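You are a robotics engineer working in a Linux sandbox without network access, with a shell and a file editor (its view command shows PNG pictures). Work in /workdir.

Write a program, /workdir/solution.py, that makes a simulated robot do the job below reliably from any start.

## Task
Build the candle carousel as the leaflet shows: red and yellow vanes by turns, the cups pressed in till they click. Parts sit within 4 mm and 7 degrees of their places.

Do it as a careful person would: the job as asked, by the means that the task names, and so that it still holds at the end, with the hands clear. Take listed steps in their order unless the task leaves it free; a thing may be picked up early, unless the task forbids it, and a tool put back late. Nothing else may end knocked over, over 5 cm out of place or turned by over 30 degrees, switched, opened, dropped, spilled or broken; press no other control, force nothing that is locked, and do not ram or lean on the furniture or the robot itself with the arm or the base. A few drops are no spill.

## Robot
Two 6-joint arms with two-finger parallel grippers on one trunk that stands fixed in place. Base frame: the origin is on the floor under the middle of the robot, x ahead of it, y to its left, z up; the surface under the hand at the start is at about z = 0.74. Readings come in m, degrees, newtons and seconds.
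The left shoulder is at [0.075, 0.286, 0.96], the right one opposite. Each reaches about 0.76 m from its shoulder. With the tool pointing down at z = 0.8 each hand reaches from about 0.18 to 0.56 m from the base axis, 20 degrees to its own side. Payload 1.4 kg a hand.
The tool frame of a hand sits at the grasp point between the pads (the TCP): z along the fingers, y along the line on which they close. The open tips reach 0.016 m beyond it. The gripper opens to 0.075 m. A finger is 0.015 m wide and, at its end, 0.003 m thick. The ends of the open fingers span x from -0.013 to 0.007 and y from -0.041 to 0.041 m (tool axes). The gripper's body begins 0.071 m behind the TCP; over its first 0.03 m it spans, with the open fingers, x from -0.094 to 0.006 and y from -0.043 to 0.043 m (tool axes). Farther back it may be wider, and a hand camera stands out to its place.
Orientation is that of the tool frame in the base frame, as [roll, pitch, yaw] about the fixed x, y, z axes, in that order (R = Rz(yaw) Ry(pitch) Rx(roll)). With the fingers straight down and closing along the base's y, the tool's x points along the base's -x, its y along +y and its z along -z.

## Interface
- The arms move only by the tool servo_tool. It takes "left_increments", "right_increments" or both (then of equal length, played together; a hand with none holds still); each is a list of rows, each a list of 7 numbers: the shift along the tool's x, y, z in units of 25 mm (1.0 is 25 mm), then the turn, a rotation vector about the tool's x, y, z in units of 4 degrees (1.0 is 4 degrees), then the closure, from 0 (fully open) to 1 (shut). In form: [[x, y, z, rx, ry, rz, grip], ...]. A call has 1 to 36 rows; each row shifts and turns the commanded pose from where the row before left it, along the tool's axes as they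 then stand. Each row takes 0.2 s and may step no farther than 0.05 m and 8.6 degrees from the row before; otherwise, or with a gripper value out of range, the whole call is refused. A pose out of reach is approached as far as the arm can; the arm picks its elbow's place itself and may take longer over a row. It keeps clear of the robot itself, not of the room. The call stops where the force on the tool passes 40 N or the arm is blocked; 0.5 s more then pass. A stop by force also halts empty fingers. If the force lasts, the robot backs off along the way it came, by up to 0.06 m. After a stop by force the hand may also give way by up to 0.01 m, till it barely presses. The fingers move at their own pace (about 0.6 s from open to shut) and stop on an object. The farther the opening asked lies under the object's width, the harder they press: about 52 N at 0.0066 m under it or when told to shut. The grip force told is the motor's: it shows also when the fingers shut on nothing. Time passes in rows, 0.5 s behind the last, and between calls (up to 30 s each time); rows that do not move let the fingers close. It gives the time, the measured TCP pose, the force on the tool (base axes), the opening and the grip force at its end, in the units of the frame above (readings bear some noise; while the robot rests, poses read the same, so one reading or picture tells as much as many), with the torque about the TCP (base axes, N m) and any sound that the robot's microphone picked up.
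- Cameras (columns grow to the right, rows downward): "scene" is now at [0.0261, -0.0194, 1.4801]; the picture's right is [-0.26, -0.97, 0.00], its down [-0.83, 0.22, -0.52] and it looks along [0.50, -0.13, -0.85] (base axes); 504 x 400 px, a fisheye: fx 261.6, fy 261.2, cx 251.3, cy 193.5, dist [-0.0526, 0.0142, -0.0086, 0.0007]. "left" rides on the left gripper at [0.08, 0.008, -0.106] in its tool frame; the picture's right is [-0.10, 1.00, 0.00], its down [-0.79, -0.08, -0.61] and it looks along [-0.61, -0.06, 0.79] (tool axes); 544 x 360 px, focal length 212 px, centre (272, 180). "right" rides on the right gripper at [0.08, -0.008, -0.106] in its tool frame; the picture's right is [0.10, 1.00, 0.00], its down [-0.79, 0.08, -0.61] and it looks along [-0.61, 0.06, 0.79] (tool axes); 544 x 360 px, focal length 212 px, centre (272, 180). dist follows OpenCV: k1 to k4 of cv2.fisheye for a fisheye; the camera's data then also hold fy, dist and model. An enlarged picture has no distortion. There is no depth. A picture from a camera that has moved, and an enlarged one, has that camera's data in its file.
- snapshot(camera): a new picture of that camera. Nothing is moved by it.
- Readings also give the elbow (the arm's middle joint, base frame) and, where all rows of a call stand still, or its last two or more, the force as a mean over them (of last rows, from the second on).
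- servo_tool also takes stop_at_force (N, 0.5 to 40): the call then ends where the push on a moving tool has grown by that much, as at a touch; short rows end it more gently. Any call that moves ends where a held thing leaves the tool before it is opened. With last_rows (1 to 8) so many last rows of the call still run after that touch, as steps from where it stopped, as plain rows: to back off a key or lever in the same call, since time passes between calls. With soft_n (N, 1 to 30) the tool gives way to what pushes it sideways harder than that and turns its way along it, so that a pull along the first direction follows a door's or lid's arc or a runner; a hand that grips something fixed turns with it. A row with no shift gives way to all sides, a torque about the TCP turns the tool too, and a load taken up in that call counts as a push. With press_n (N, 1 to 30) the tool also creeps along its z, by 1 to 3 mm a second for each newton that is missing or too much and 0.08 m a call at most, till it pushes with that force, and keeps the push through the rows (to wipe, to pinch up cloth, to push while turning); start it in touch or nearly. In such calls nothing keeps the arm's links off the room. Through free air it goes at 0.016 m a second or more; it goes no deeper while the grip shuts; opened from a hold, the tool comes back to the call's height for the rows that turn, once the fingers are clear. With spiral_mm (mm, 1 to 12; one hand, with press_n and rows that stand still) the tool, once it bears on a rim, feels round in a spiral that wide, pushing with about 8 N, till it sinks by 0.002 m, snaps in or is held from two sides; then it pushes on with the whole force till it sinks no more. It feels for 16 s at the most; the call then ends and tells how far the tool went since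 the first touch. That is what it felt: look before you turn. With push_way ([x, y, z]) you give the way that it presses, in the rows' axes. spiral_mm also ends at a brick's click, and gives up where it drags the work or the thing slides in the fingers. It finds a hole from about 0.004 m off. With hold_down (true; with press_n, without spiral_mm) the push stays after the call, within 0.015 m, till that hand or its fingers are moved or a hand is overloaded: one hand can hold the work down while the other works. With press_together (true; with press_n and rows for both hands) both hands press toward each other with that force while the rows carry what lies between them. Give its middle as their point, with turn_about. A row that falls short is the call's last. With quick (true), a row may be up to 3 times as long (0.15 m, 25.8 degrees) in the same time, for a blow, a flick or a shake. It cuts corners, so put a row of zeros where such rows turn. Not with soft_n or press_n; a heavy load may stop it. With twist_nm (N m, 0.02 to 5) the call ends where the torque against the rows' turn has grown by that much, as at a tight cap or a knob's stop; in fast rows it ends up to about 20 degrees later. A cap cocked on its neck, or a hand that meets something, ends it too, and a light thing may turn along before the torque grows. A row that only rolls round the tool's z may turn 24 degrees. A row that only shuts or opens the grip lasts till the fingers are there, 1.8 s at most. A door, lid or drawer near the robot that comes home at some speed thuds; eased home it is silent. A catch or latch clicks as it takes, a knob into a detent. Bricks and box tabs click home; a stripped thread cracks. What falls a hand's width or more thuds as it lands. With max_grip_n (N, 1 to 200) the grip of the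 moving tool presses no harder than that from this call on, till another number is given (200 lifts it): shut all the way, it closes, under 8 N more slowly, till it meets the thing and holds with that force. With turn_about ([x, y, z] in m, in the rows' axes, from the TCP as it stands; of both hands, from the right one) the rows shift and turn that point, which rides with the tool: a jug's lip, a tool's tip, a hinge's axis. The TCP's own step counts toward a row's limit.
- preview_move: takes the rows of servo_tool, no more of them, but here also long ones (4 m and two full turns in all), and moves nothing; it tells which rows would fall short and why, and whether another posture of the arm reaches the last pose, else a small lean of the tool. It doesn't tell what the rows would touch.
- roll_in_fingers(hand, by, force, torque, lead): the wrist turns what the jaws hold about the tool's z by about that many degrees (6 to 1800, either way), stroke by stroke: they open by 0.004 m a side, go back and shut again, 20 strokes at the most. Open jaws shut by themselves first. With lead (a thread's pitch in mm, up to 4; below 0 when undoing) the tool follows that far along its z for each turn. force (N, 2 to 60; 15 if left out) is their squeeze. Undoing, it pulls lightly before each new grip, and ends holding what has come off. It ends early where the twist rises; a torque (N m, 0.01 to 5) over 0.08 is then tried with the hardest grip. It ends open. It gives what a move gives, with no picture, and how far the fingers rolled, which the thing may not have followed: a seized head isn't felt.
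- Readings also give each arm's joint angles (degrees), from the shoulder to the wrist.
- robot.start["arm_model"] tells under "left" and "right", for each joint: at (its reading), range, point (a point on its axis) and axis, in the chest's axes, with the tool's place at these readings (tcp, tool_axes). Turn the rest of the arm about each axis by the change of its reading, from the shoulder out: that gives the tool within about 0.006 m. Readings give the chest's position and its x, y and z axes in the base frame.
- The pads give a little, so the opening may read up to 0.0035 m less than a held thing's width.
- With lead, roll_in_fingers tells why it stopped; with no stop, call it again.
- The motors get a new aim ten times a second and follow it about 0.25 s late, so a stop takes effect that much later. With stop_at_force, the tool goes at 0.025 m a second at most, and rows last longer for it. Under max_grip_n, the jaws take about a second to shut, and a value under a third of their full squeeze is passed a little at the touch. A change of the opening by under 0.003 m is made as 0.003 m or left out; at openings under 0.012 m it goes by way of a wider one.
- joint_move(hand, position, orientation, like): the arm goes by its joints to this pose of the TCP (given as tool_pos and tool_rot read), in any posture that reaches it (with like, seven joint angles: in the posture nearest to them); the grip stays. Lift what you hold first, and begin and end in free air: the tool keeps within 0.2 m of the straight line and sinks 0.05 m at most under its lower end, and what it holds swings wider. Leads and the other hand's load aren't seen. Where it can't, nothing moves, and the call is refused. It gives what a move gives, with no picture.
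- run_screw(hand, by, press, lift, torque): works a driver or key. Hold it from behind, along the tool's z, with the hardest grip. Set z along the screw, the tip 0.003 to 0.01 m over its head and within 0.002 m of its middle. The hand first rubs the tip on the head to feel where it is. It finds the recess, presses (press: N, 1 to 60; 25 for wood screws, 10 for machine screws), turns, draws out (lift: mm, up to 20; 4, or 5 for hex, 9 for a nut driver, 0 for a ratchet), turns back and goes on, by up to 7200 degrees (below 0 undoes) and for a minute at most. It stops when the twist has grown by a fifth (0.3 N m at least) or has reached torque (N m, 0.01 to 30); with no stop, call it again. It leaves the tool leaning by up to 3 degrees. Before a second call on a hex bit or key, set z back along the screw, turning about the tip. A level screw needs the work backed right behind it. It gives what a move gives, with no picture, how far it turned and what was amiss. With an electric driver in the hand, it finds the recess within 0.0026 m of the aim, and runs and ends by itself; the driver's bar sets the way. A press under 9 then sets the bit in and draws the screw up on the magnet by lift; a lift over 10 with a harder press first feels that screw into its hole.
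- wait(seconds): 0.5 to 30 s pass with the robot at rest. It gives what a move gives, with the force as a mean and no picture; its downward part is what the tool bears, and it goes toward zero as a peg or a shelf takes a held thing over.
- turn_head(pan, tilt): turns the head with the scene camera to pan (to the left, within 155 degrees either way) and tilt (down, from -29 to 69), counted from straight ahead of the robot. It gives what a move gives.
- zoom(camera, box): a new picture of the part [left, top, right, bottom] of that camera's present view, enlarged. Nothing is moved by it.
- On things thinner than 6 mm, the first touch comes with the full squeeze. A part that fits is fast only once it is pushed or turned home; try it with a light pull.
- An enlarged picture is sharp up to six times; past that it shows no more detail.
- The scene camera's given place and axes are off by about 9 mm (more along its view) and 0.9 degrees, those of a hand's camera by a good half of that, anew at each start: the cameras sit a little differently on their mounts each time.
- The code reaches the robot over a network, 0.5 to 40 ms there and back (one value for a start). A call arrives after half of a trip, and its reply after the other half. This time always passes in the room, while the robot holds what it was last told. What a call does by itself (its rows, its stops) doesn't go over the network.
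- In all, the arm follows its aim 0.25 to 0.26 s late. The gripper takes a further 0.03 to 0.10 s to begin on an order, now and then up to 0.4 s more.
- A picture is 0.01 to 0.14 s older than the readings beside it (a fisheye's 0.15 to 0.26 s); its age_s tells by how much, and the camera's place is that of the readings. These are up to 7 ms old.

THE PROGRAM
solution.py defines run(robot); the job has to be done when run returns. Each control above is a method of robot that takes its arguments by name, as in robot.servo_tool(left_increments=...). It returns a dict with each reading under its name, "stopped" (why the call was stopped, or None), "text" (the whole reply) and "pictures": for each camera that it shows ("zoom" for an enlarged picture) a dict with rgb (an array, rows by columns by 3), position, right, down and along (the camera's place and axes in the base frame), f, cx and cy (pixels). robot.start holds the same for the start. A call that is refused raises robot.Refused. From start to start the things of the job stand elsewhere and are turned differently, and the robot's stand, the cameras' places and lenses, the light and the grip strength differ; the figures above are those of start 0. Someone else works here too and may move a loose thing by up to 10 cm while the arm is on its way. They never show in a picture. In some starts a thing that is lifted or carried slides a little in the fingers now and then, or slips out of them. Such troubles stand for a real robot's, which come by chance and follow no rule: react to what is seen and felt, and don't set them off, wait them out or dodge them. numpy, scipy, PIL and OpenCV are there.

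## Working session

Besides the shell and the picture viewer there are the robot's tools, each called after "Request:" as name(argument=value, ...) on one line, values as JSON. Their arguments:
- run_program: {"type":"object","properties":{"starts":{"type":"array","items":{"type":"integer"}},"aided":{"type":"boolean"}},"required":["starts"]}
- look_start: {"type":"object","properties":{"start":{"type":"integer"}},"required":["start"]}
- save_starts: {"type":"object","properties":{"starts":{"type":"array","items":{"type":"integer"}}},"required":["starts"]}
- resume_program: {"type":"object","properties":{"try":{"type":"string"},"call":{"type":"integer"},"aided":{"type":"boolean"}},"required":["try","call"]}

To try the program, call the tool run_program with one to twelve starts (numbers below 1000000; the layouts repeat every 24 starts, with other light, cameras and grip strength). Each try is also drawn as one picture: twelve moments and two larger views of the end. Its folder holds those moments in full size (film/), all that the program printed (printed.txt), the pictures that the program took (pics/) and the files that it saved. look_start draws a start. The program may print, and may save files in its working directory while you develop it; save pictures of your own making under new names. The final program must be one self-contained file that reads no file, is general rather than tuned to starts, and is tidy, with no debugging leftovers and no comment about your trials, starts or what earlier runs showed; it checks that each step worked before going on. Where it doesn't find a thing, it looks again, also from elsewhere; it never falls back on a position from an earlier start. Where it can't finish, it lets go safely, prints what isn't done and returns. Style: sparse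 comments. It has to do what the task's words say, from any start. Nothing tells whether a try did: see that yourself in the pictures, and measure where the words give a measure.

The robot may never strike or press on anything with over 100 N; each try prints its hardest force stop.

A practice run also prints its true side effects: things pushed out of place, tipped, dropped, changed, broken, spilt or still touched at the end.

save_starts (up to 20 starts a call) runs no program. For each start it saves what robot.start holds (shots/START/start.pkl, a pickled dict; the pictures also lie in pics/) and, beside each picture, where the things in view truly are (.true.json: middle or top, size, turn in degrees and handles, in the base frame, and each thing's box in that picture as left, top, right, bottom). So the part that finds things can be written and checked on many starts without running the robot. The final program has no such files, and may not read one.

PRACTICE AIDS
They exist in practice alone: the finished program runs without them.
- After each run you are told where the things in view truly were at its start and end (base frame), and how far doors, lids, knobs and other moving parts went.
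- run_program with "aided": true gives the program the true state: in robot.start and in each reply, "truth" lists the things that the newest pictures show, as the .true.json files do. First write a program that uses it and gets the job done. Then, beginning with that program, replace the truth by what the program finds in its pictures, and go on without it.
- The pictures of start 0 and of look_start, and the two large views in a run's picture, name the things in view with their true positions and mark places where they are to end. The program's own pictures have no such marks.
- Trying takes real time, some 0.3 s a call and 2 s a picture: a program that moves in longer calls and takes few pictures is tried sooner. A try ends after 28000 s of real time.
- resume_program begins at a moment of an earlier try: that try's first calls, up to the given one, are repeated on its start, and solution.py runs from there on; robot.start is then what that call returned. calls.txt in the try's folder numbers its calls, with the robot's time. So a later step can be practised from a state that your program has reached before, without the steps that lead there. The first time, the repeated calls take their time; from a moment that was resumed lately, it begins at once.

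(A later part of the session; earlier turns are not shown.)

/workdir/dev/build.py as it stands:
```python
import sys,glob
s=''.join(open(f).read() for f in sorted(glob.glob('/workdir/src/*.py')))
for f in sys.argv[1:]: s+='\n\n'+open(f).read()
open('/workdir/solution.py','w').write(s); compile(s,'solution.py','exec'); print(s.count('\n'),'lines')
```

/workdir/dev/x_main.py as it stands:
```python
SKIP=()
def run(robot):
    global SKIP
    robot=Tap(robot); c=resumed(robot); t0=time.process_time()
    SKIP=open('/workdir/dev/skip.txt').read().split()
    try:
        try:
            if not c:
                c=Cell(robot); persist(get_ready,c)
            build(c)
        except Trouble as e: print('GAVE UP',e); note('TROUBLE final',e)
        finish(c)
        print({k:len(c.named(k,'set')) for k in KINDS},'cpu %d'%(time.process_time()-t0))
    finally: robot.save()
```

```bash
cd /workdir && cat src/j_grips.py
```

```text
# ---------------------------------------------------------------- ways to hold a part

BACK, HOVER = 0.055, 0.02
SPARES = (0.016, 0.009)
CRANK_COST, HANDOVER_COST, STOP_COST = 0.35, 0.7, 0.5
TIP = np.array([0, 0, 0.01])
# Where the fingertips push the carousel round: mm from its axis, mm over the part's foot, degrees behind the part.
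LEVERS = {"vane": [(73, 15, 30), (93, 15, 28)], "pumpkin": [(48, 30, 48)]}
# Ways to turn a lying vane: the point that is pushed and the one it turns about, heights of the fingertips in mm,
# the sense (1 where the fingers come against an overhang, not up a slope) and a cost.
SLEWS = [((8, 0, 20), (80, 0, 27), (10, 14, 18), 1, 0.0), ((85, 0, 27), (3, 0, 8), (10, 14), 1, 0.3),
         ((6, 0, 20), (80, 0, 27), (9, 12.5), -1, 0.6)]


def pinch(point, closing, pointing, depth):
    """The part's pose in the tool frame when the pads meet it at the point, `depth` mm beyond the TCP."""
    R = np.array([cross(closing, pointing), closing, pointing]).T
    return inv(frame((np.array(point) - depth * np.array(pointing)) * MM, R))


def fan(first, second, degrees):
    return [np.cos(a) * np.array(first) + np.sin(a) * np.array(second) for a in np.radians(degrees)]


def round_pinches(spots, leans=range(0, 181, 10), rolls=(0, 180), depths=(2, 9)):
    return [(pinch((0, 0, z), closing, way, depth), 2 * r, cost + 0.02 * depth + 1.2 * abs(closing[2]))
            for z, r, cost in spots for way in fan(-UP, (1, 0, 0), leans)
            for closing in fan((0, 1, 0), cross(way, (0, 1, 0)), rolls) for depth in depths]


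def vane_pinches():
    x, y, z = LEAF[:3, :3].T
    on_leaf, circuit = (lambda *p: apply(LEAF, np.array(p) * MM) / MM), range(0, 360, 10)
    across, in_stem = (0, 1, 0), fan((1, 0, 0), UP, circuit)
    spots = [((4, 0, 24), across, in_stem, 4.8, (6, 11), 0.0), ((14, 0, 24), across, in_stem, 4.8, (6, 11), 0.0),
             ((8, 0, 27), across, in_stem, 4.8, (11,), 0.3),
             ((15, 0, 22.5), UP, fan((1, 0, 0), across, circuit), 16.7, (11, 12.5), 0.5),
             (on_leaf(28, 0, 0), z, fan(x, y, circuit), 1.5, (3, 10), 0.0),
             (on_leaf(46, 0, 0), z, fan(x, y, circuit), 1.5, (3, 10), 0.1),
             (on_leaf(64, 0, 0), z, fan(x, y, circuit), 1.5, (3,), 0.3)]
    return [(pinch(point, side * np.array(closing), way, depth), width, cost + 0.02 * depth)
            for point, closing, ways, width, depths, cost in spots for way in ways for side in (1, -1) for depth in depths]


def touches_pads_alone(shape, hold, width):
    P, (balls, radii) = apply(hold, shape.skin(0.0025)), hand_balls(0.0, "left")
    palm = slice(2 * len(FINGER_BALLS), None)
    ajar = fingers(min(width + SPARES[1], FULL_OPENING), True)
    return (fingers(width, True).distance(P).min() > -0.2 * MM
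            and (shape.distance(apply(inv(hold), balls[palm])) - radii[palm]).min() > 0.012
            and ajar.distance(P + np.array([0, 0.008, 0.016, 0.03])[:, None, None] * UP).min() > 0.0025)


def spins_of(kind):
    """The turns about a part's axis that make no difference to a grip."""
    return turns(2, np.arange(0, 360, 360 if kind.family == "vane" else 10))


class Grips:
    def __init__(self, kind, pinches):
        self.holds, self.widths, self.costs = (np.array(x) for x in zip(*pinches))
        self.spins = spins_of(kind)


@functools.lru_cache(None)
def grips_of(kind, far):
    """With `far`, also the less sure grips that reach a little farther."""
    spots = {"turntable": [(50, 10.4, 0), (72, 10.4, 0), (120, 10.2, 0.4)], "pumpkin": [(27, 16.3, 0)],
             "cup": [(28, 12, 0), (13.6, 19, 0.6)], "candle": [(62, 8, 0), (42, 8, 0.1), (20, 8, 0.3)],
             "hub": [(28, 10.9, 0), (11, 29, 0.2)]}.get(kind.name)
    pinches = round_pinches(spots) if spots else vane_pinches()
    if far and spots:
        pinches += round_pinches(spots, range(5, 180, 10), depths=(11,))
    if far and kind.name == "pumpkin":
        pinches += round_pinches([(27.5, 16.3, 0)], range(55, 71, 5), (-45, -30, 30, 45, 135, 150, 210, 225), (6, 10))
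    return Grips(kind, [(hold, width * MM, cost) for hold, width, cost in pinches if touches_pads_alone(kind.shape, hold, width * MM)])


class Stance:
    """An arm's tool pose with a part held as `hold`; `opening` is how wide the fingers go to take it or let go,
    and `crank` how far the carousel has to be turned first."""

    def __init__(self, cost, arm, tool, hold, width, opening, grip=None, target=None):
        self.cost, self.arm, self.tool, self.hold, self.width, self.opening = cost, arm, tool, hold, width, opening
        self.grip, self.target, self.crank = grip, target, 0


def like_failures(arm, tools):
    """How many of the poses at which this arm had trouble each tool pose resembles."""
    return sum((np.linalg.norm(tools[:, :3, 3] - T[:3, 3], axis=1) < 0.02)
               & (np.linalg.norm(tools[:, :3, :3] - T[:3, :3], axis=(1, 2)) < 0.45) for T in arm.failures)


def stance_costs(arm, tools, widths, rise, skip, flare, spares=SPARES):
    """What it costs to come to each tool pose along the fingers, and to go up from it by `rise`; and the opening."""
    ways = np.stack([tools, tools @ shift(z=-0.4 * BACK), tools @ shift(z=-BACK), tools, shift(z=0.5 * rise) @ tools,
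                     shift(z=rise) @ tools, shift(z=-0.004) @ tools])
    q = arm.model.joints_for(ways)
    room = arm.model.room(q).min(0)
    costs, openings = np.full(len(tools), np.inf), np.zeros(len(tools))
    for n, spare in enumerate(spares):
        live = np.nonzero((room > 3) & (costs > 0.9))[0]
        wide, clear = np.minimum(widths + spare, FULL_OPENING), np.full(len(tools), FAR)
        for k in range(6):
            if len(live):
                found = arm.clearance(q[k, live], (wide if k < 3 else widths)[live], None, skip[k > 2], False, flare)
                clear[live] = np.minimum(clear[live], found)
                live = live[found > 0.5 * MM]
        cost = 0.004 / (clear[live] + 2 * MM) + 5 / room[live] + 0.4 * n
        better = live[cost < costs[live]]
        costs[live], openings[better] = np.minimum(costs[live], cost), wide[better]
    return costs + 0.5 * like_failures(arm, tools), openings


def best_per_grip(arm, tools, grips, judge, most=900):
    """Of the tool poses given for each grip, the cheapest: (grip, which pose, cost, opening)."""
    room = arm.model.room(arm.model.joints_for(tools))
    rank = np.argsort(np.argsort(-room, axis=1), axis=1)
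    i, j = np.nonzero(room > 3)
    order = np.argsort(rank[i, j] % 3 * 100 + rank[i, j], kind="stable")[:most]
    i, j = i[order], j[order]
    if not len(i):
        return []
    costs, openings = judge(tools[i, j], grips.widths[i], j)
    found = {i[k]: (i[k], j[k], costs[k] + grips.costs[i[k]], openings[k]) for k in np.argsort(-costs) if np.isfinite(costs[k])}
    return sorted(found.values(), key=lambda f: f[2])


ASKEW = np.array([shift(z=0.008) @ turn((np.cos(a), 0, np.sin(a)), degrees) @ shift(z=-0.008)
                  for degrees in (11, 22) for a in np.arange(8) * np.pi / 4])


def takes(arm, thing, grips):
    """Stances that take the thing; a vane that lies loose may be met askew, since the fingers turn it square."""
    rise = 0.03
    square = thing.pose @ grips.spins @ np.linalg.inv(grips.holds)[:, None]
    found = [Stance(cost, arm, square[i, j], inv(square[i, j]) @ thing.pose, grips.widths[i], opening, i, thing)
             for i, j, cost, opening in best_per_grip(
                 arm, square, grips, lambda tools, widths, _: stance_costs(arm, tools, widths, rise, [[thing]] * 2, 0.015))]
    if thing.kind.family == "vane" and not thing.holder and not any(s.cost < 1.2 for s in found):
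        def judge(tools, widths, j):
            costs, openings = stance_costs(arm, tools, widths, rise, [[], [thing]], 0.015, (0.02, 0.028, 0.014))
            return costs + 0.4 * (1 + j // 8), openings

        found += [Stance(cost, arm, square[i, 0] @ ASKEW[j], grips.holds[i], grips.widths[i], opening, i, thing)
                  for i, j, cost, opening in best_per_grip(arm, square @ ASKEW, grips, judge, 2000)]
    return found


def puts(arm, thing, grips, sockets):
    """Stances that fit the thing into one of the sockets; best where the hand's camera sees both peg and hole,
    and where the arm is stiff enough to press a cup in."""
    seats = np.array([s.pose() @ spin for s in sockets for spin in grips.spins])
    tools = seats @ np.linalg.inv(grips.holds)[:, None]

    def judge(tried, widths, j):
        costs, openings = stance_costs(arm, tried, widths, sockets[0].depth + HOVER, [[thing]] * 2, 0.05)
        rise = np.degrees(np.arcsin(unit((tried @ arm.mount)[:, :3, 3] - seats[j, :3, 3] - sockets[0].depth * UP)[:, 2]))
        if thing.name == "cup":
            bent = np.linalg.norm(arm.give(-20 * UP, arm.model.joints_for(tried), seats[j, :3, 3]), axis=-1)
            costs = costs + 0.4 * np.maximum(bent - 11, 0)
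        return costs + 0.012 * np.maximum(np.abs(rise - 22) - 12, 0), openings

    return [Stance(cost, arm, tools[i, j], grips.holds[i], grips.widths[i], opening, i, sockets[j // len(grips.spins)])
            for i, j, cost, opening in best_per_grip(arm, tools, grips, judge, 1500)]


@functools.lru_cache(None)
def meeting_places(arm):
    """Tool poses in the free room between the arms, at which this one is well within its limits."""
    random = np.random.default_rng(0)
    T = np.tile(np.eye(4), (60000, 1, 1))
    T[:, :3, :3] = Rotation.from_quat(random.normal(size=(len(T), 4))).as_matrix()
    T[:, :3, 3] = random.uniform([0.25, -0.18, 0.86], [0.48, 0.18, 1.14], (len(T), 3))
    T = T[arm.model.room(arm.model.joints_for(T)) > 14]
    return T[arm.model.room(arm.model.joints_for(T @ shift(z=-BACK))) > 6][:5000]


def hands_apart(giver, taker, across, widths):
    """The least gap between the hands while the taker, at `across` in the giver's frame, comes and the giver goes."""
    (mine, my_radii), (its, its_radii) = (hand_balls(np.array([w, w + SPARES[0]]), arm.hand)
                                          for arm, w in zip((giver, taker), widths))
    least = FAR
    for wide, back in ((0, 0), (1, 0), (1, 0.012), (1, 0.03), (1, BACK)):
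        for a, b in ((mine[0], its[wide] - back * UP), (mine[wide] - back * UP, its[0])):
            least = min(least, (cdist(a, apply(across, b)) - my_radii[:, None] - its_radii).min())
            if least < 0.004:
                return least
    return least


def meet(thing, given, taken):
    """The cheapest place to hand the thing over, from the grip of one stance to that of the other: a stance for each."""
    giver, taker, best = given.arm, taken.arm, None
    for spin in spins_of(thing.kind)[::3]:
        across = given.hold @ spin @ inv(taken.hold)
        apart = hands_apart(giver, taker, across, (given.width, taken.width))
        if apart < 0.004:
            continue
        places = meeting_places(giver)
        room = taker.model.room(taker.model.joints_for(places @ across))
        risk = 1.5 * (places[:, 2, 3] - 0.86) + 6 * np.maximum(0.34 - (places @ given.hold)[:, 0, 3], 0)
        risk = risk + like_failures(giver, places)
        picked = np.argsort(40 * risk - room)[:min(20, int((room > 8).sum()))]
        places, risk = places[picked], risk[picked]
        if not len(places):
            continue
        q = [arm.model.joints_for(np.stack([T, T @ shift(z=-BACK)])) for arm, T in ((giver, places), (taker, places @ across))]
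        room = np.minimum(giver.model.room(q[0]), taker.model.room(q[1])).min(0)
        for k in np.nonzero(room > 6)[0]:
            clear = min(giver.clearance(q[0][:, k], given.width, (thing.shape, given.hold), [thing], False).min(),
                        taker.clearance(q[1][:, k], taken.width, None, [thing], False).min())
            cost = 0.003 / apart + 0.004 / max(clear, MM) + 5 / room[k] + 0.5 * risk[k]
            if clear > 0.02 and (best is None or cost < best[0].cost):
                (mine, my_radii), (its, its_radii) = giver.balls(q[0][0, k], given.width), taker.balls(q[1][:, k], taken.width)
                a, b = my_radii > 0.0135, its_radii > 0.0135
                if ball_gaps(its[:, b], its_radii[b], mine[a], my_radii[a]).min() > 0.035:
                    best = [Stance(cost, s.arm, T, inv(T) @ places[k] @ given.hold, s.width, min(s.width + SPARES[0], FULL_OPENING))
                            for s, T in ((given, places[k]), (taken, places[k] @ across))]
                    break
    return best


class Stroke:
    """A turn of a thing about an upright axis, made by pushing with shut fingertips."""

    def __init__(self, thing, axis, degrees, way=None):
        self.thing, self.axis, self.degrees, self.sense, self.way = thing, axis, degrees, np.sign(degrees), way

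    def turn(self, degrees):
        return frame(self.axis) @ turn("z", degrees) @ frame(-self.axis)

    def made(self, cell, degrees):
        return cell.supposing(self.thing, self.turn(degrees) @ self.thing.pose)

    def spot(self, toward, behind, radius, z):
        a = np.radians(heading(toward - self.axis) - self.sense * behind)
        return np.array([self.axis[0] + radius * np.cos(a), self.axis[1] + radius * np.sin(a), z])

    def arc(self, tools, degrees):
        """The tool poses with their tips carried round the axis."""
        tips, tools = (tools @ frame(TIP))[..., :3, 3], tools.copy()
        tools[..., :3, 3] += apply(self.turn(degrees), tips) - tips
        return tools

    def play(self, cell, arm, tool, lever, degrees):
        """By how many degrees the fingers trail the lever once both have gone so far; None if they'd pass it."""
        balls, radii = hand_balls(0.0, arm.hand)
        tools = np.array([self.arc(tool, degrees + self.sense * a) for a in range(45)])
        with self.made(cell, degrees):
            gaps = (lever.shape.distance(carry(inv(lever.pose) @ tools, balls)) - radii).min(1)
        return self.sense * np.argmax(gaps < 0) if gaps.min() < -MM else None


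def best_push(cell, stroke, spots, leans):
    """The stance from which shut fingers best make the stroke, or None; each spot to begin at is given with its lever."""
    degrees, found = stroke.degrees, []
    stations = [(0, BACK), (0, 0.4 * BACK), *((a, 0) for a in np.linspace(0, degrees, 6)), (degrees, 0.4 * BACK), (degrees, BACK)]
    for arm in [arm for arm in cell.arms if spots and not arm.load]:
        facing, (balls, radii) = turn("z", heading(stroke.axis - arm.model.root[:3, 3])), hand_balls(0.0, arm.hand)
        firsts = np.vstack([frame(spot) @ facing @ leans @ frame(-TIP) for _, spot in spots])
        tools = np.array([stroke.arc(firsts, turned) @ shift(z=-back) for turned, back in stations])
        onward = unit(cross(UP, (tools[2:-2] @ frame(TIP))[..., :3, 3] - stroke.axis))
        q = arm.model.joints_for(tools)
        room = np.where((carry(firsts, balls)[..., 2] - radii).min(1) > TABLE_Z + 3 * MM, arm.model.room(q).min(0), 0)
        costs = 5 / np.maximum(room, 1) + np.abs((onward * firsts[:, :3, 2]).sum(-1)).mean(0) + 0.5 * like_failures(arm, firsts)
        live = np.array([i for i in np.argsort(costs) if room[i] > 5][:2 * len(leans)], int)
        clear = np.full(len(costs), FAR)
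        for k, (turned, _) in enumerate(stations):
            if len(live):
                with stroke.made(cell, turned):
                    clear[live] = np.minimum(clear[live], arm.clearance(q[k, live], 0.0, mate=False, flare=0.04))
                live = live[clear[live] > 3 * MM]
        found += [(costs[i] + 0.006 / clear[i], arm, firsts[i], spots[i // len(leans)][0]) for i in live]
    for cost, arm, tool, lever in sorted(found, key=lambda f: f[0])[:20]:
        plays = [stroke.play(cell, arm, tool, lever, turned) for turned in (0, degrees / 2, degrees)]
        if None not in plays:
            return Stance(cost, arm, tool, None, 0.0, 0.0, target=(stroke, plays[-1]))
    return None


@functools.lru_cache(None)
def some_leans(count, steepest, rolls_rarity):
    return np.array([leaning(yaw, lean, 130 * roll ** rolls_rarity)
                     for yaw, lean, roll in np.random.default_rng(0).uniform([-45, 0, -1], [45, steepest, 1], (count, 3))])


def best_crank(cell, family, degrees):
    """A stance that turns the places for that family of parts by so much, by a vane or a pumpkin; or None."""
    stroke = Stroke(cell.named("turntable", "set")[0], cell.base.pose[:3, 3], degrees)
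    return best_push(cell, stroke, [(lever, stroke.spot(lever.pose[:3, 3], behind, radius * MM, lever.pose[2, 3] + height * MM))
                                    for lever in cell.named(family, "set") or cell.named("pumpkin", "set")
                                    for radius, height, behind in LEVERS[lever.kind.family]], some_leans(60, 60, 3))


def best_slew(cell, thing):
    """A stance that turns a vane on the table so that it is easier to take, or None."""
    def awkwardness(stroke, degrees):
        with stroke.made(cell, degrees):
            return min([s.cost for arm in cell.arms for s in takes(arm, thing, grips_of(thing.kind, False))] + [5])

    skin, found, now = apply(thing.pose, thing.shape.skin(0.008)), [], awkwardness(Stroke(thing, UP, 0), 0)
    for way, degrees in itertools.product(SLEWS, (50, 80, 110, 140)):
        (end, pivot), (heights, sense, extra) = apply(thing.pose, np.array(way[:2]) * MM), way[2:]
        stroke = Stroke(thing, pivot, -degrees * sense * np.sign(thing.pose[2, 1]), way)
        P = np.array([apply(stroke.turn(a), skin) for a in np.linspace(0, stroke.degrees, 12)])
        room = np.min([t.shape.distance(apply(inv(t.pose), P)).min(-1) for t in cell.things if t is not thing], 0)
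        if room.min() > min(room[0] - 0.002, 0.01) and P[..., 0].min() > 0.3 and np.abs(P[..., 1]).max() < 0.59:
            spots = [(thing, stroke.spot(end, behind, np.hypot(*(end - pivot)[:2]), TABLE_Z + height * MM))
                     for behind in (14, 22, 30, 38) for height in heights]
            stance = best_push(cell, stroke, spots, some_leans(700, 68, 1))
            after = np.mean([awkwardness(stroke, share * stroke.degrees) for share in (0.8, 1)]) if stance else now
            note("slew?", end, stroke.degrees, stance and stance.cost, now, after)  #D
            after += extra + 0.8 * cell.misses[way]
            if after < now - 0.3:
                found.append((after + 0.3 * stance.cost + degrees / 500, stance))
    return min(found, key=lambda f: f[0])[1] if found else None


def best_fetch(cell, thing):
    """For a vane too far off to take: a stance from which the lower finger sweeps in under the raised edge of its leaf,
    turning that toward the robot; its target is the tool's way there and the pull that brings the vane nearer. Or None."""
    leaf, pivot, opening = thing.pose @ LEAF, apply(thing.pose, [0.003, 0, 0.008]), 0.026
    raised = unit(leaf[:3, 1] * [1, 1, 0]) * np.sign(leaf[2, 1])
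    under = (apply(leaf, [0.045, 0, 0]) + 0.006 * raised) * [1, 1, 0] + (TABLE_Z + 0.003) * UP
    arm = cell.arms[int(under[1] < 0)]
    home = unit((arm.model.root[:3, 3] - under) * [1, 1, 0])
    sense, side = np.sign(cross(raised, under - pivot)[2]), np.sign(cross(home, raised)[2])
    stroke = Stroke(thing, pivot, sense * max((sense * (heading(home) - heading(raised)) + 50) % 360 - 95, 0))
    for length, bearing, lean, aside in itertools.product((0.11, 0.07), (0, 30, -30), (67, 63, 59), (0.045, 0.06)):
        toes = [under + aside * raised] + [apply(stroke.turn(a), under) for a in np.linspace(0, stroke.degrees, 4)]
        hand = leaning(heading(-home), lean, 90 * side) @ shift(0, side * (opening / 2 + 0.0033), -0.016)
        tools = np.array([[frame(toe + short * home) @ hand for short in np.arange(0, 0.04, 0.003)] for toe in toes])
        able = arm.model.room(arm.model.joints_for(tools)) > 4
        if able[:, -1].all() and able[-1, 3]:
            way, pull = tools[np.arange(len(toes)), able.argmax(1)], length * apply(turn("z", bearing), home)
            q = arm.model.joints_for(np.array([way[0] @ shift(z=-BACK), *way]))
            drawn = arm.model.joints_for(np.array([shift(*(share * pull + 0.012 * UP)) @ way[-1] for share in (0, 0.5, 1)]))
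            load = thing.shape, inv(way[-1]) @ stroke.turn(stroke.degrees) @ thing.pose
            if min(*arm.clearance(q[:2], opening, mate=False), *arm.clearance(q[2:], opening, None, [thing], False),
                   *arm.clearance(drawn, opening, load, [thing], False)) > 0.002:
                return Stance(0.0, arm, way[0], None, 0.0, opening, target=(thing, way, pull))
    return None


def ends_of(cell, arm, thing, grips, sockets, cranks):
    """For each grip the cheapest stance that fits the thing, with the carousel as it stands or turned."""
    found = puts(arm, thing, grips, sockets)
    for degrees in cranks:
        with cell.turned(degrees):
            for stance in puts(arm, thing, grips, sockets):
                stance.cost, stance.crank = stance.cost + CRANK_COST * max(cell.strokes - 1, 1) + abs(degrees) / 500, degrees
                found.append(stance)
    return {s.grip: s for s in sorted(found, key=lambda s: -s.cost)}


def free_spots(cell, thing):
    """A few places on the table, apart from each other, with the most room around them."""
    P = np.array([(x, y, TABLE_Z + 0.015) for x in np.arange(0.34, 0.55, 0.02) for y in np.arange(-0.44, 0.45, 0.02)])
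    room = np.min([t.shape.distance(apply(inv(t.pose), P)) for t in cell.things if t is not thing], 0)
    worth, spots = np.minimum(room, thing.shape.radius + 0.05) - 0.06 * np.abs(P[:, 1]), []
    for i in np.argsort(-worth):
        if room[i] > thing.shape.radius + 0.005 and all(np.linalg.norm(P[i] - spot) > 0.14 for spot in spots):
            spots.append(P[i])
    return spots[:4]


def resting_poses(cell, thing):
    poses = []
    for spot, (roll, pitch) in itertools.product(free_spots(cell, thing), thing.kind.rests):
        for yaw in range(0, 360, 360 if roll in (0, 180) else 40):
            pose = frame(spot) @ turn("z", yaw) @ turn("y", pitch) @ turn("x", roll) @ frame(-thing.shape.centre)
            poses.append(lay(cell, thing.shape, pose, spot + UP))
    return poses


def low_stop(cell, arm):
    """A stance with the load and the hand as low over a free spot as they can be."""
    tools = np.array([frame(spot + height * UP) @ leaning(heading(spot - arm.model.root[:3, 3]), lean)
                      for height in np.arange(0.005, 0.2, 0.005) for spot in free_spots(cell, arm.load) for lean in (10, 30, 50)])
    for tool in tools[arm.model.room(arm.model.joints_for(tools)) > 5] if len(tools) else []:
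        if arm.clearance(arm.model.joints_for(tool), arm.width, arm.carried(), mate=False)[0] > 0.001:
            return Stance(0.0, arm, tool, arm.hold, arm.width, arm.width + SPARES[0])
    raise Trouble(f"there is no room to lay the {arm.load.name} down")


def held_grip(arm):
    return Grips(arm.load.kind, [(arm.hold, arm.width, 0.0)])


class Route:
    """From a stance that takes a part to one that fits it, by way of a `meeting` of the hands or a `stop` on the table."""

    def __init__(self, cost=np.inf, start=None, end=None, meeting=None, stop=None):
        self.cost, self.start, self.end, self.meeting, self.stop = cost, start, end, meeting, stop


def by_handover(cell, starts, ends, best):
    if min(s.cost for s in starts) + HANDOVER_COST + 1 > best.cost:
        return best
    pairs = sorted(((s.cost + e.cost + HANDOVER_COST, s, e) for s in starts for e in ends(cell.other(s.arm)).values()),
                   key=lambda p: p[0])
    if len(pairs) > 21:
        pairs = pairs[:20] + [pairs[i] for i in np.unique(np.geomspace(20, len(pairs) - 1, 250).astype(int))]
    for cost, start, end in pairs:
        if cost + 0.55 < best.cost:
            meeting = meet(start.target, start, end)
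            if meeting and cost + meeting[0].cost < best.cost:
                best = Route(cost + meeting[0].cost, start, end, meeting=meeting)
    return best


def by_table(cell, grips, starts, ends, best):
    """Lays the part down where it can be taken better; failing that, anywhere."""
    if min(s.cost for s in starts) + STOP_COST + 2 > best.cost:
        return best
    thing = min(starts, key=lambda s: s.cost).target
    for pose in resting_poses(cell, thing):
        with cell.supposing(thing, pose):
            there = {arm: takes(arm, thing, grips) for arm in cell.arms}
            onward = min([s.cost + ends(arm)[s.grip].cost for arm in cell.arms for s in there[arm] if s.grip in ends(arm)]
                         + [20 + cell.random.random()])
            stops = {(s.arm, s.grip): s for arm in cell.arms
                     for s in reversed(takes(arm, thing, held_grip(arm)) if arm.load is thing else there[arm])}
        for start in starts:
            stop = stops.get((start.arm, start.grip)) if start.target is thing else None
            if stop and start.cost + stop.cost + STOP_COST + onward < best.cost:
                best = Route(start.cost + stop.cost + STOP_COST + onward, start, stop=stop)
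    return best


def best_route(cell, things, sockets):
    """The cheapest way to bring one of the things to a socket."""
    thing, grips, cranks = things[0], grips_of(things[0].kind, False), []
    if sockets and thing.kind.family in LEVERS:
        senses = [sense for sense in (1, -1) if best_crank(cell, thing.kind.family, 30 * sense)]
        most = {1: 360, 2: 260}.get(len(sockets), 160) // max(len(senses), 1)
        cranks = [sense * degrees for sense in senses for degrees in range(20, most + 1, 20)]

    @functools.lru_cache(None)
    def ends(arm, as_held=False):
        return ends_of(cell, arm, thing, held_grip(arm) if as_held else grips, sockets, cranks) if sockets else {}

    starts = [Stance(0.0, arm, arm.pose(), arm.hold, arm.width, None, 0, thing) for arm in cell.arms if arm.load is thing]
    for far in (False, True):
        if not starts:
            grips = grips_of(thing.kind, far)
            starts = [s for t in things for arm in cell.arms for s in takes(arm, t, grips)]
    best = Route()
    for start in sorted(starts, key=lambda s: s.cost):
        end = start.cost + 0.3 < best.cost and ends(start.arm, start.arm.load is thing).get(start.grip)
        if end and start.cost + end.cost < best.cost:
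            best = Route(start.cost + end.cost, start, end)
    return by_table(cell, grips, starts, ends, by_handover(cell, starts, ends, best)) if starts else best
```

```bash
cd /workdir && cat dev/rec.py dev/x_slew.py dev/lg.sh dev/ed.py
```

```text
import pickle, time, os, copy
np.set_printoptions(precision=1,suppress=True,linewidth=190,floatmode='fixed')
MD=np.array([1000]*3+[57.3]*3)
T0=time.time(); LOG=[]; SHOTS=[]; TAP=[]
def fmt(x):
    if isinstance(x,(float,np.floating)): return '%.2f'%x
    if isinstance(x,np.ndarray): return '['+' '.join(('%.2f' if np.abs(x).max()<1.001 else '%.1f')%v for v in x.ravel())+']'
    return str(x)
def note(*a,shot=None):
    t=TAP[0] if TAP else None
    s='%s %s '%(t.n if t else '', '%.0f/%.0f'%(t.last['time_s'],time.time()-T0) if t else '')+' '.join(fmt(x) for x in a)
    if shot and t:
        for k,p in enumerate({id(x.picture):x.picture for x in shot}.values()):
            im=np.clip(p.rgb,0,255).astype(np.uint8)
            for x in shot:
                if x.picture is p and len(x.points):
                    x.pull(1.0); u=x.picture.project(apply(x.relative(),x.points))
                    for v,q in zip(u,x.support): cv2.circle(im,tuple(np.round(v*16).astype(int).tolist()),10,(0,255,0) if q>0.3 else (0,80,255),-1,cv2.LINE_AA,4)
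            if p.size[0]>p.size[1]*1.4: im=im[::-1,::-1]
            cv2.imwrite('o%04d_%d.jpg'%(t.n,k),im[...,::-1])
    if t: open('log.txt','a').write(s+'\n')
    else: print(s)
class Tap:
    """records replies"""
    def __init__(s,robot,keep=False): s.r=robot; s.start=robot.start; s.Refused=robot.Refused; s.P=[]; s.L=[]; s.truth=robot.start.get('truth'); s.last=robot.start; s.n=0; s.keep=keep; TAP[:]=[s]
    def __getattr__(s,name):
        def f(**kw):
            r=getattr(s.r,name)(**kw); s.n+=1
            if r.get('truth'): s.truth=r['truth']
            if 'left_tool_pos' in r: s.last=r
            st={k:v for k,v in s.last.items() if k not in('pictures','arm_model','truth')}
            if s.keep:
                for c,p in (r.get('pictures') or {}).items(): s.P.append((kw.get('camera',c),p,st,r.get('truth')))
            s.L.append((name,kw,st,r.get('text'),s.n,r.get('truth')))
            odd=[l for l in (r.get('text') or '').split('\n') if l and not l.startswith(('time_s','left_','right_','chest','head pan','left joints allow','right joints allow','stops so far'))]
            if odd and name not in('zoom','snapshot'): note('TEXT',name,' | '.join(odd))
            return r
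        return f
    def save(s,**more): pickle.dump(dict(P=s.P,L=s.L,start=s.start,**more),open('data.pkl','wb'))
def shapes(): return [BASE,LEAFLET]+list(BOARDS)+[k.shape for k in KINDS.values()]
class _P(pickle.Pickler):
    def persistent_id(s,o):
        if isinstance(o,Tap): return ('tap',)
        if isinstance(o,Kind): return ('kind',o.name)
        if isinstance(o,Shape):
            k=[i for i,x in enumerate(shapes()) if x is o]
            return ('shape',k[0]) if k else ('none',)
        if isinstance(o,Sight): return ('none',)
        if isinstance(o,type) and globals().get(o.__name__) is o and o.__name__!='Rotation': return ('class',o.__name__)
class _U(pickle.Unpickler):
    def persistent_load(s,p): return {'tap':lambda:TAP[0] if TAP else None,'kind':lambda:KINDS[p[1]],'shape':lambda:shapes()[p[1]],'none':lambda:None,'class':lambda:globals()[p[1]]}[p[0]]()
def checkpoint(cell,label=""):
    if not TAP: return
    cell.call("wait",seconds=.5); cell.reply={k:v for k,v in cell.reply.items() if k!="pictures"}
    n=TAP[0].n; _P(open('ck%04d.pkl'%n,'wb')).dump((n,cell)); note('CHECKPOINT',n,label)
def restore(path):
    n,cell=_U(open(path,'rb')).load()
    if TAP: TAP[0].n=n
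    return cell
def resumed(robot):
    """the checkpoint whose time and readings match robot.start"""
    import glob,json
    if robot.start.get('time_s',0)<1: return None
    for f in open('/workdir/dev/resume.txt').read().split():
        f=glob.glob('/workdir/runs/%s*/ck%04d.pkl'%(f.split(':')[0],int(f.split(':')[1])))[0]; c=restore(f)
        if all(np.abs(np.array(c.reply[h+'_tool_pos'])-robot.start[h+'_tool_pos']).max()<.001 for h in HANDS) and abs(c.reply['time_s']-robot.start['time_s'])<35: return c
    raise Exception('no checkpoint')
def true_of(name,near):
    t=min([x for x in TAP[0].truth or [] if name.split()[-1] in x['name']],key=lambda x:np.linalg.norm(np.array(x['centre'])-near),default=None)
    return t and (t['centre'],t['tilt'],t['yaw'],t['foot_top_z'])
def keep(what,*things):
    if not TAP: return
    saved=[(p,p.rgb) for t in things for p in (t if isinstance(t,list) else [t]) if isinstance(p,Picture)]; c=things[0]; rep=c.reply; c.reply={k:v for k,v in rep.items() if k!='pictures'}
    for p,rgb in saved: p.rgb=rgb.astype(np.float16)
    _P(open('k%04d_%s.pkl'%(TAP[0].n,what),'wb')).dump(things); c.reply=rep
    for p,rgb in saved: p.rgb=rgb
def kept(path):
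    things=_U(open(path,'rb')).load()
    for t in things:
        for p in (t if isinstance(t,list) else [t]):
            if isinstance(p,Picture): p.rgb=p.rgb.astype(np.float32)
    return things
def run(robot):
    robot=Tap(robot)
    try:
        c=Cell(robot); persist(get_ready,c)
        def hard(t): return min([s.cost for a in c.arms for s in takes(a,t,grips_of(t.kind))]+[5])
        for _ in range(3):
            ts=[(hard(t),t) for t in c.named('vane','loose') if not t.holder]
            note('VANES',*[(round(h,1),t.middle(),round(heading(t.pose[:,0]))) for h,t in ts])
            s=None
            for h,t in sorted(ts,key=lambda x:-x[0]):
                s=h>1.5 and best_slew(c,t)
                if s: break
            if not s: break
            st=s.target[0]
            note('SLEW',t.name,t.middle(),heading(t.pose[:,0]),s.arm.hand,s.cost,st.degrees,s.target[1],apply(inv(t.pose),st.axis),angle(s.tool[:3,2],-UP),apply(s.tool,TIP),true_of(t.name,t.middle()))
            with st.made(c,st.degrees): goal=t.middle(),heading(t.pose[:,0])
            try:
                with attempt(s): slew(c,s)
            except Trouble as e: note('TROUBLE',e); recover(c)
            note('AFTER',goal,true_of(t.name,goal[0]))
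        finish(c)
    finally: robot.save()
#!/bin/bash
# lg.sh run from to [pattern]
grep -v "stops so far: [0-9]*$" /workdir/runs/$1*/log.txt | awk -v a=$2 -v b=$3 '$1>=a && $1<=b' | grep "${4:-.}" | sed -E "s/ cam \[.*//; s/^([0-9]+) [0-9]+\/[0-9]+/\1/; s/'//g" | cut -c1-${W:-150}
def sub(f,a,b,n=1):
    import glob
    f=glob.glob('/workdir/src/%s_*.py'%f)[0] if len(f)==1 else f
    s=open(f).read(); assert a in s,(f,a); open(f,'w').write(s.replace(a,b) if n==0 else s.replace(a,b,n))
def block(f,start,end,new):
    """replace from `start` up to (not including) `end`; end=None: to the file's end"""
    import glob
    f=glob.glob('/workdir/src/%s_*.py'%f)[0] if len(f)==1 else f
    s=open(f).read(); i=s.index(start); j=len(s) if end is None else s.index(end,i+1); open(f,'w').write(s[:i]+new+s[j:])
```

```bash
cd /workdir && python3 dev/build.py dev/rec.py dev/x_main.py && cat dev/skip.txt
```

```text
3010 lines
```

Request:
run_program(starts=[36,43,38,40])

```text
start 36: the program ran to its end; ended at 1816 s after 1116 calls; force stops 0; side effects: none; picture: runs/029_start36/film.png
truly, at the start (base frame, m): carousel base middle [0.455, 0.027, 0.789], turned -72.0 degrees; carousel turntable middle [0.385, -0.31, 0.836], turned -112.0 degrees; peg pumpkin middle [0.447, -0.182, 0.765], turned -142.0 degrees; slim candle middle [0.458, 0.401, 0.787], turned -89.0 degrees; peg pumpkin middle [0.54, -0.48, 0.765], turned 4.0 degrees; slim candle middle [0.46, 0.326, 0.787], turned -89.0 degrees; peg pumpkin middle [0.768, -0.237, 0.765], turned 65.0 degrees; slim candle middle [0.461, 0.251, 0.787], turned -89.0 degrees; fan hub middle [0.372, -0.181, 0.764], turned -97.0 degrees; red leaf vane middle [0.566, 0.504, 0.747], turned 23.0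 degrees; yellow leaf vane middle [0.568, 0.253, 0.767], turned 2.0 degrees; red leaf vane middle [0.566, 0.328, 0.767], turned 2.0 degrees; yellow leaf vane middle [0.619, -0.175, 0.766], turned 0.0 degrees; red leaf vane middle [0.619, -0.25, 0.766], turned 0.0 degrees; yellow leaf vane middle [0.745, -0.345, 0.747], turned -42.0 degrees; candle cup middle [0.346, 0.507, 0.757], turned -170.0 degrees
truly, at the end (base frame, m): carousel base middle [0.455, 0.027, 0.789], turned -72.0 degrees; carousel turntable middle [0.455, 0.027, 0.862], turned -131.0 degrees; peg pumpkin middle [0.463, 0.067, 0.793], turned -77.0 degrees; slim candle middle [0.474, 0.121, 0.808], turned -41.0 degrees; peg pumpkin middle [0.416, 0.014, 0.793], turned 39.0 degrees; slim candle middle [0.525, -0.037, 0.808], turned -23.0 degrees; peg pumpkin middle [0.486, 0.0, 0.793], turned 166.0 degrees; slim candle middle [0.363, -0.003, 0.808], turned 138.0 degrees; fan hub middle [0.455, 0.028, 0.965], turned -89.0 degrees; red leaf vane middle [0.391, -0.01, 0.963], turned -149.0 degrees; yellow leaf vane middle [0.456, -0.046, 0.963], turned -89.0 degrees; red leaf vane middle [0.454, 0.102, 0.963], turned 91.0 degrees; yellow leaf vane middle [0.519, 0.065, 0.963], turned 31.0 degrees; red leaf vane middle [0.519, -0.009, 0.963], turned -29.0 degrees; yellow leaf vane middle [0.39, 0.064, 0.963], turned 151.0 degrees; candle cup middle [0.526, -0.037, 0.766], turned 145.0 degrees
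the pumpkin isn't where it was
the left arm was stopped on its way (stopped in row 6 (left hand): the held thing left the tool; the commanded pose is now the measured one)
{'turntable': 1, 'pumpkin': 3, 'cup': 3, 'candle': 3, 'hub': 1, 'red vane': 3, 'yellow vane': 3} cpu 305

start 43: the program ran to its end; ended at 2594 s after 1434 calls; force stops 0; side effects: none; picture: runs/029_start43/film.png
truly, at the start (base frame, m): carousel base middle [0.541, -0.013, 0.789], turned -31.0 degrees; carousel turntable middle [0.372, -0.475, 0.836], turned 166.0 degrees; peg pumpkin middle [0.497, -0.528, 0.765], turned 36.0 degrees; slim candle middle [0.472, 0.371, 0.787], turned -89.0 degrees; peg pumpkin middle [0.325, -0.157, 0.765], turned 112.0 degrees; slim candle middle [0.474, 0.296, 0.787], turned -89.0 degrees; peg pumpkin middle [0.369, -0.363, 0.765], turned 66.0 degrees; slim candle middle [0.475, 0.221, 0.787], turned -89.0 degrees; fan hub middle [0.362, -0.233, 0.764], turned 8.0 degrees; red leaf vane middle [0.589, 0.452, 0.747], turned 3.0 degrees; yellow leaf vane middle [0.582, 0.223, 0.767], turned 2.0 degrees; red leaf vane middle [0.58, 0.298, 0.767], turned 2.0 degrees; yellow leaf vane middle [0.619, -0.225, 0.766], turned 0.0 degrees; red leaf vane middle [0.619, -0.3, 0.766], turned 0.0 degrees; yellow leaf vane middle [0.813, -0.343, 0.747], turned -141.0 degrees; candle cup middle [0.355, 0.396, 0.757], turned 77.0 degrees
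truly, at the end (base frame, m): carousel base middle [0.541, -0.013, 0.789], turned -31.0 degrees; carousel turntable middle [0.541, -0.013, 0.862], turned -70.0 degrees; peg pumpkin middle [0.534, -0.053, 0.793], turned -153.0 degrees; slim candle middle [0.492, -0.096, 0.808], turned -98.0 degrees; peg pumpkin middle [0.51, 0.013, 0.793], turned -136.0 degrees; slim candle middle [0.493, 0.07, 0.808], turned -180.0 degrees; fan hub middle [0.54, -0.013, 0.965], turned 160.0 degrees; red leaf vane middle [0.597, 0.035, 0.963], turned 40.0 degrees; yellow leaf vane middle [0.58, 0.223, 0.767], turned 1.0 degrees; red leaf vane middle [0.553, -0.086, 0.963], turned -80.0 degrees; yellow leaf vane middle [0.305, -0.134, 0.75], turned 33.0 degrees; red leaf vane middle [0.471, 0.013, 0.963], turned 159.0 degrees; yellow leaf vane middle [0.813, -0.343, 0.747], turned -141.0 degrees; candle cup middle [0.493, 0.07, 0.766], turned -137.0 degrees; candle cup middle [0.492, -0.096, 0.766], turned 111.0 degrees
the pumpkin can't be fitted as it is held
the cup can't be fitted as it is held
the cup can't be fitted as it is held
the right hand doesn't reach that far
the right hand was stopped (it met something)
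the cup doesn't click
the right hand was stopped (it met something)
the cup doesn't click
the cup doesn't click
the cup doesn't click
the left hand doesn't reach that far
there is no way to bring the yellow vane to its place
there is no way to bring the yellow vane to its place
there is no way to bring the yellow vane to its place
there is no way to bring the yellow vane to its place
{'turntable': 1, 'pumpkin': 3, 'cup': 3, 'candle': 3, 'hub': 1, 'red vane': 3, 'yellow vane': 0} cpu 724

start 38: the program ran to its end; ended at 1580 s after 990 calls; force stops 0; side effects: none; picture: runs/029_start38/film.png
truly, at the start (base frame, m): carousel base middle [0.469, 0.059, 0.789], turned -100.0 degrees; carousel turntable middle [0.563, -0.458, 0.836], turned 179.0 degrees; peg pumpkin middle [0.28, -0.152, 0.765], turned 34.0 degrees; slim candle middle [0.402, 0.405, 0.787], turned -90.0 degrees; peg pumpkin middle [0.372, -0.119, 0.765], turned 153.0 degrees; slim candle middle [0.402, 0.33, 0.787], turned -90.0 degrees; peg pumpkin middle [0.276, -0.381, 0.765], turned -75.0 degrees; slim candle middle [0.402, 0.255, 0.787], turned -90.0 degrees; fan hub middle [0.342, -0.302, 0.764], turned -88.0 degrees; red leaf vane middle [0.521, 0.493, 0.747], turned -46.0 degrees; yellow leaf vane middle [0.508, 0.255, 0.767], turned 0.0 degrees; red leaf vane middle [0.508, 0.33, 0.767], turned 0.0 degrees; yellow leaf vane middle [0.727, -0.066, 0.747], turned -2.0 degrees; red leaf vane middle [0.569, -0.25, 0.766], turned 0.0 degrees; yellow leaf vane middle [0.569, -0.325, 0.766], turned 0.0 degrees; candle cup middle [0.272, 0.427, 0.757], turned 127.0 degrees
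truly, at the end (base frame, m): carousel base middle [0.469, 0.059, 0.789], turned -100.0 degrees; carousel turntable middle [0.469, 0.059, 0.862], turned -137.0 degrees; peg pumpkin middle [0.482, 0.097, 0.793], turned 51.0 degrees; slim candle middle [0.53, 0.133, 0.808], turned -70.0 degrees; peg pumpkin middle [0.429, 0.049, 0.793], turned 73.0 degrees; slim candle middle [0.503, -0.031, 0.808], turned -151.0 degrees; peg pumpkin middle [0.497, 0.028, 0.793], turned 99.0 degrees; slim candle middle [0.374, 0.075, 0.808], turned 141.0 degrees; fan hub middle [0.469, 0.059, 0.965], turned -132.0 degrees; red leaf vane middle [0.397, 0.074, 0.963], turned 168.0 degrees; yellow leaf vane middle [0.542, 0.044, 0.963], turned -12.0 degrees; red leaf vane middle [0.493, -0.012, 0.963], turned -72.0 degrees; yellow leaf vane middle [0.446, 0.129, 0.963], turned 108.0 degrees; red leaf vane middle [0.519, 0.114, 0.963], turned 48.0 degrees; yellow leaf vane middle [0.42, 0.003, 0.963], turned -132.0 degrees; candle cup middle [0.53, 0.133, 0.766], turned -44.0 degrees
{'turntable': 1, 'pumpkin': 3, 'cup': 3, 'candle': 3, 'hub': 1, 'red vane': 3, 'yellow vane': 3} cpu 199

start 40: the program ran to its end; ended at 1630 s after 1036 calls; force stops 0; side effects: none; picture: runs/029_start40/film.png
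truly, at the start (base frame, m): carousel base middle [0.453, 0.015, 0.789], turned -85.0 degrees; carousel turntable middle [0.53, -0.461, 0.836], turned -180.0 degrees; peg pumpkin middle [0.255, -0.091, 0.765], turned -133.0 degrees; slim candle middle [0.46, 0.372, 0.787], turned -99.0 degrees; peg pumpkin middle [0.319, -0.202, 0.765], turned -73.0 degrees; slim candle middle [0.449, 0.298, 0.787], turned -99.0 degrees; peg pumpkin middle [0.377, -0.208, 0.765], turned 84.0 degrees; slim candle middle [0.437, 0.224, 0.787], turned -99.0 degrees; fan hub middle [0.307, -0.359, 0.764], turned -177.0 degrees; red leaf vane middle [0.47, 0.535, 0.747], turned -163.0 degrees; yellow leaf vane middle [0.543, 0.208, 0.767], turned -8.0 degrees; red leaf vane middle [0.554, 0.282, 0.767], turned -8.0 degrees; yellow leaf vane middle [0.746, -0.093, 0.747], turned -61.0 degrees; red leaf vane middle [0.586, -0.249, 0.766], turned -3.0 degrees; candle cup middle [0.315, 0.47, 0.757], turned 53.0 degrees; candle cup middle [0.313, 0.355, 0.757], turned 84.0 degrees
truly, at the end (base frame, m): carousel base middle [0.453, 0.015, 0.789], turned -85.0 degrees; carousel turntable middle [0.453, 0.015, 0.862], turned -44.0 degrees; peg pumpkin middle [0.414, 0.024, 0.793], turned -81.0 degrees; slim candle middle [0.357, 0.006, 0.808], turned -155.0 degrees; peg pumpkin middle [0.481, 0.044, 0.793], turned -79.0 degrees; slim candle middle [0.494, 0.102, 0.808], turned -57.0 degrees; peg pumpkin middle [0.465, -0.025, 0.793], turned 106.0 degrees; slim candle middle [0.508, -0.064, 0.808], turned -26.0 degrees; fan hub middle [0.453, 0.015, 0.965], turned -52.0 degrees; red leaf vane middle [0.408, 0.073, 0.963], turned 128.0 degrees; yellow leaf vane middle [0.499, -0.044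, 0.963], turned -52.0 degrees; red leaf vane middle [0.527, 0.025, 0.963], turned 8.0 degrees; yellow leaf vane middle [0.38, 0.004, 0.963], turned -172.0 degrees; red leaf vane middle [0.425, -0.054, 0.963], turned -112.0 degrees; yellow leaf vane middle [0.481, 0.083, 0.963], turned 68.0 degrees; candle cup middle [0.508, -0.064, 0.766], turned -161.0 degrees
the left arm was stopped on its way (stopped in row 6 (left hand): the held thing left the tool; the commanded pose is now the measured one)
{'turntable': 1, 'pumpkin': 3, 'cup': 3, 'candle': 3, 'hub': 1, 'red vane': 3, 'yellow vane': 3} cpu 236
```

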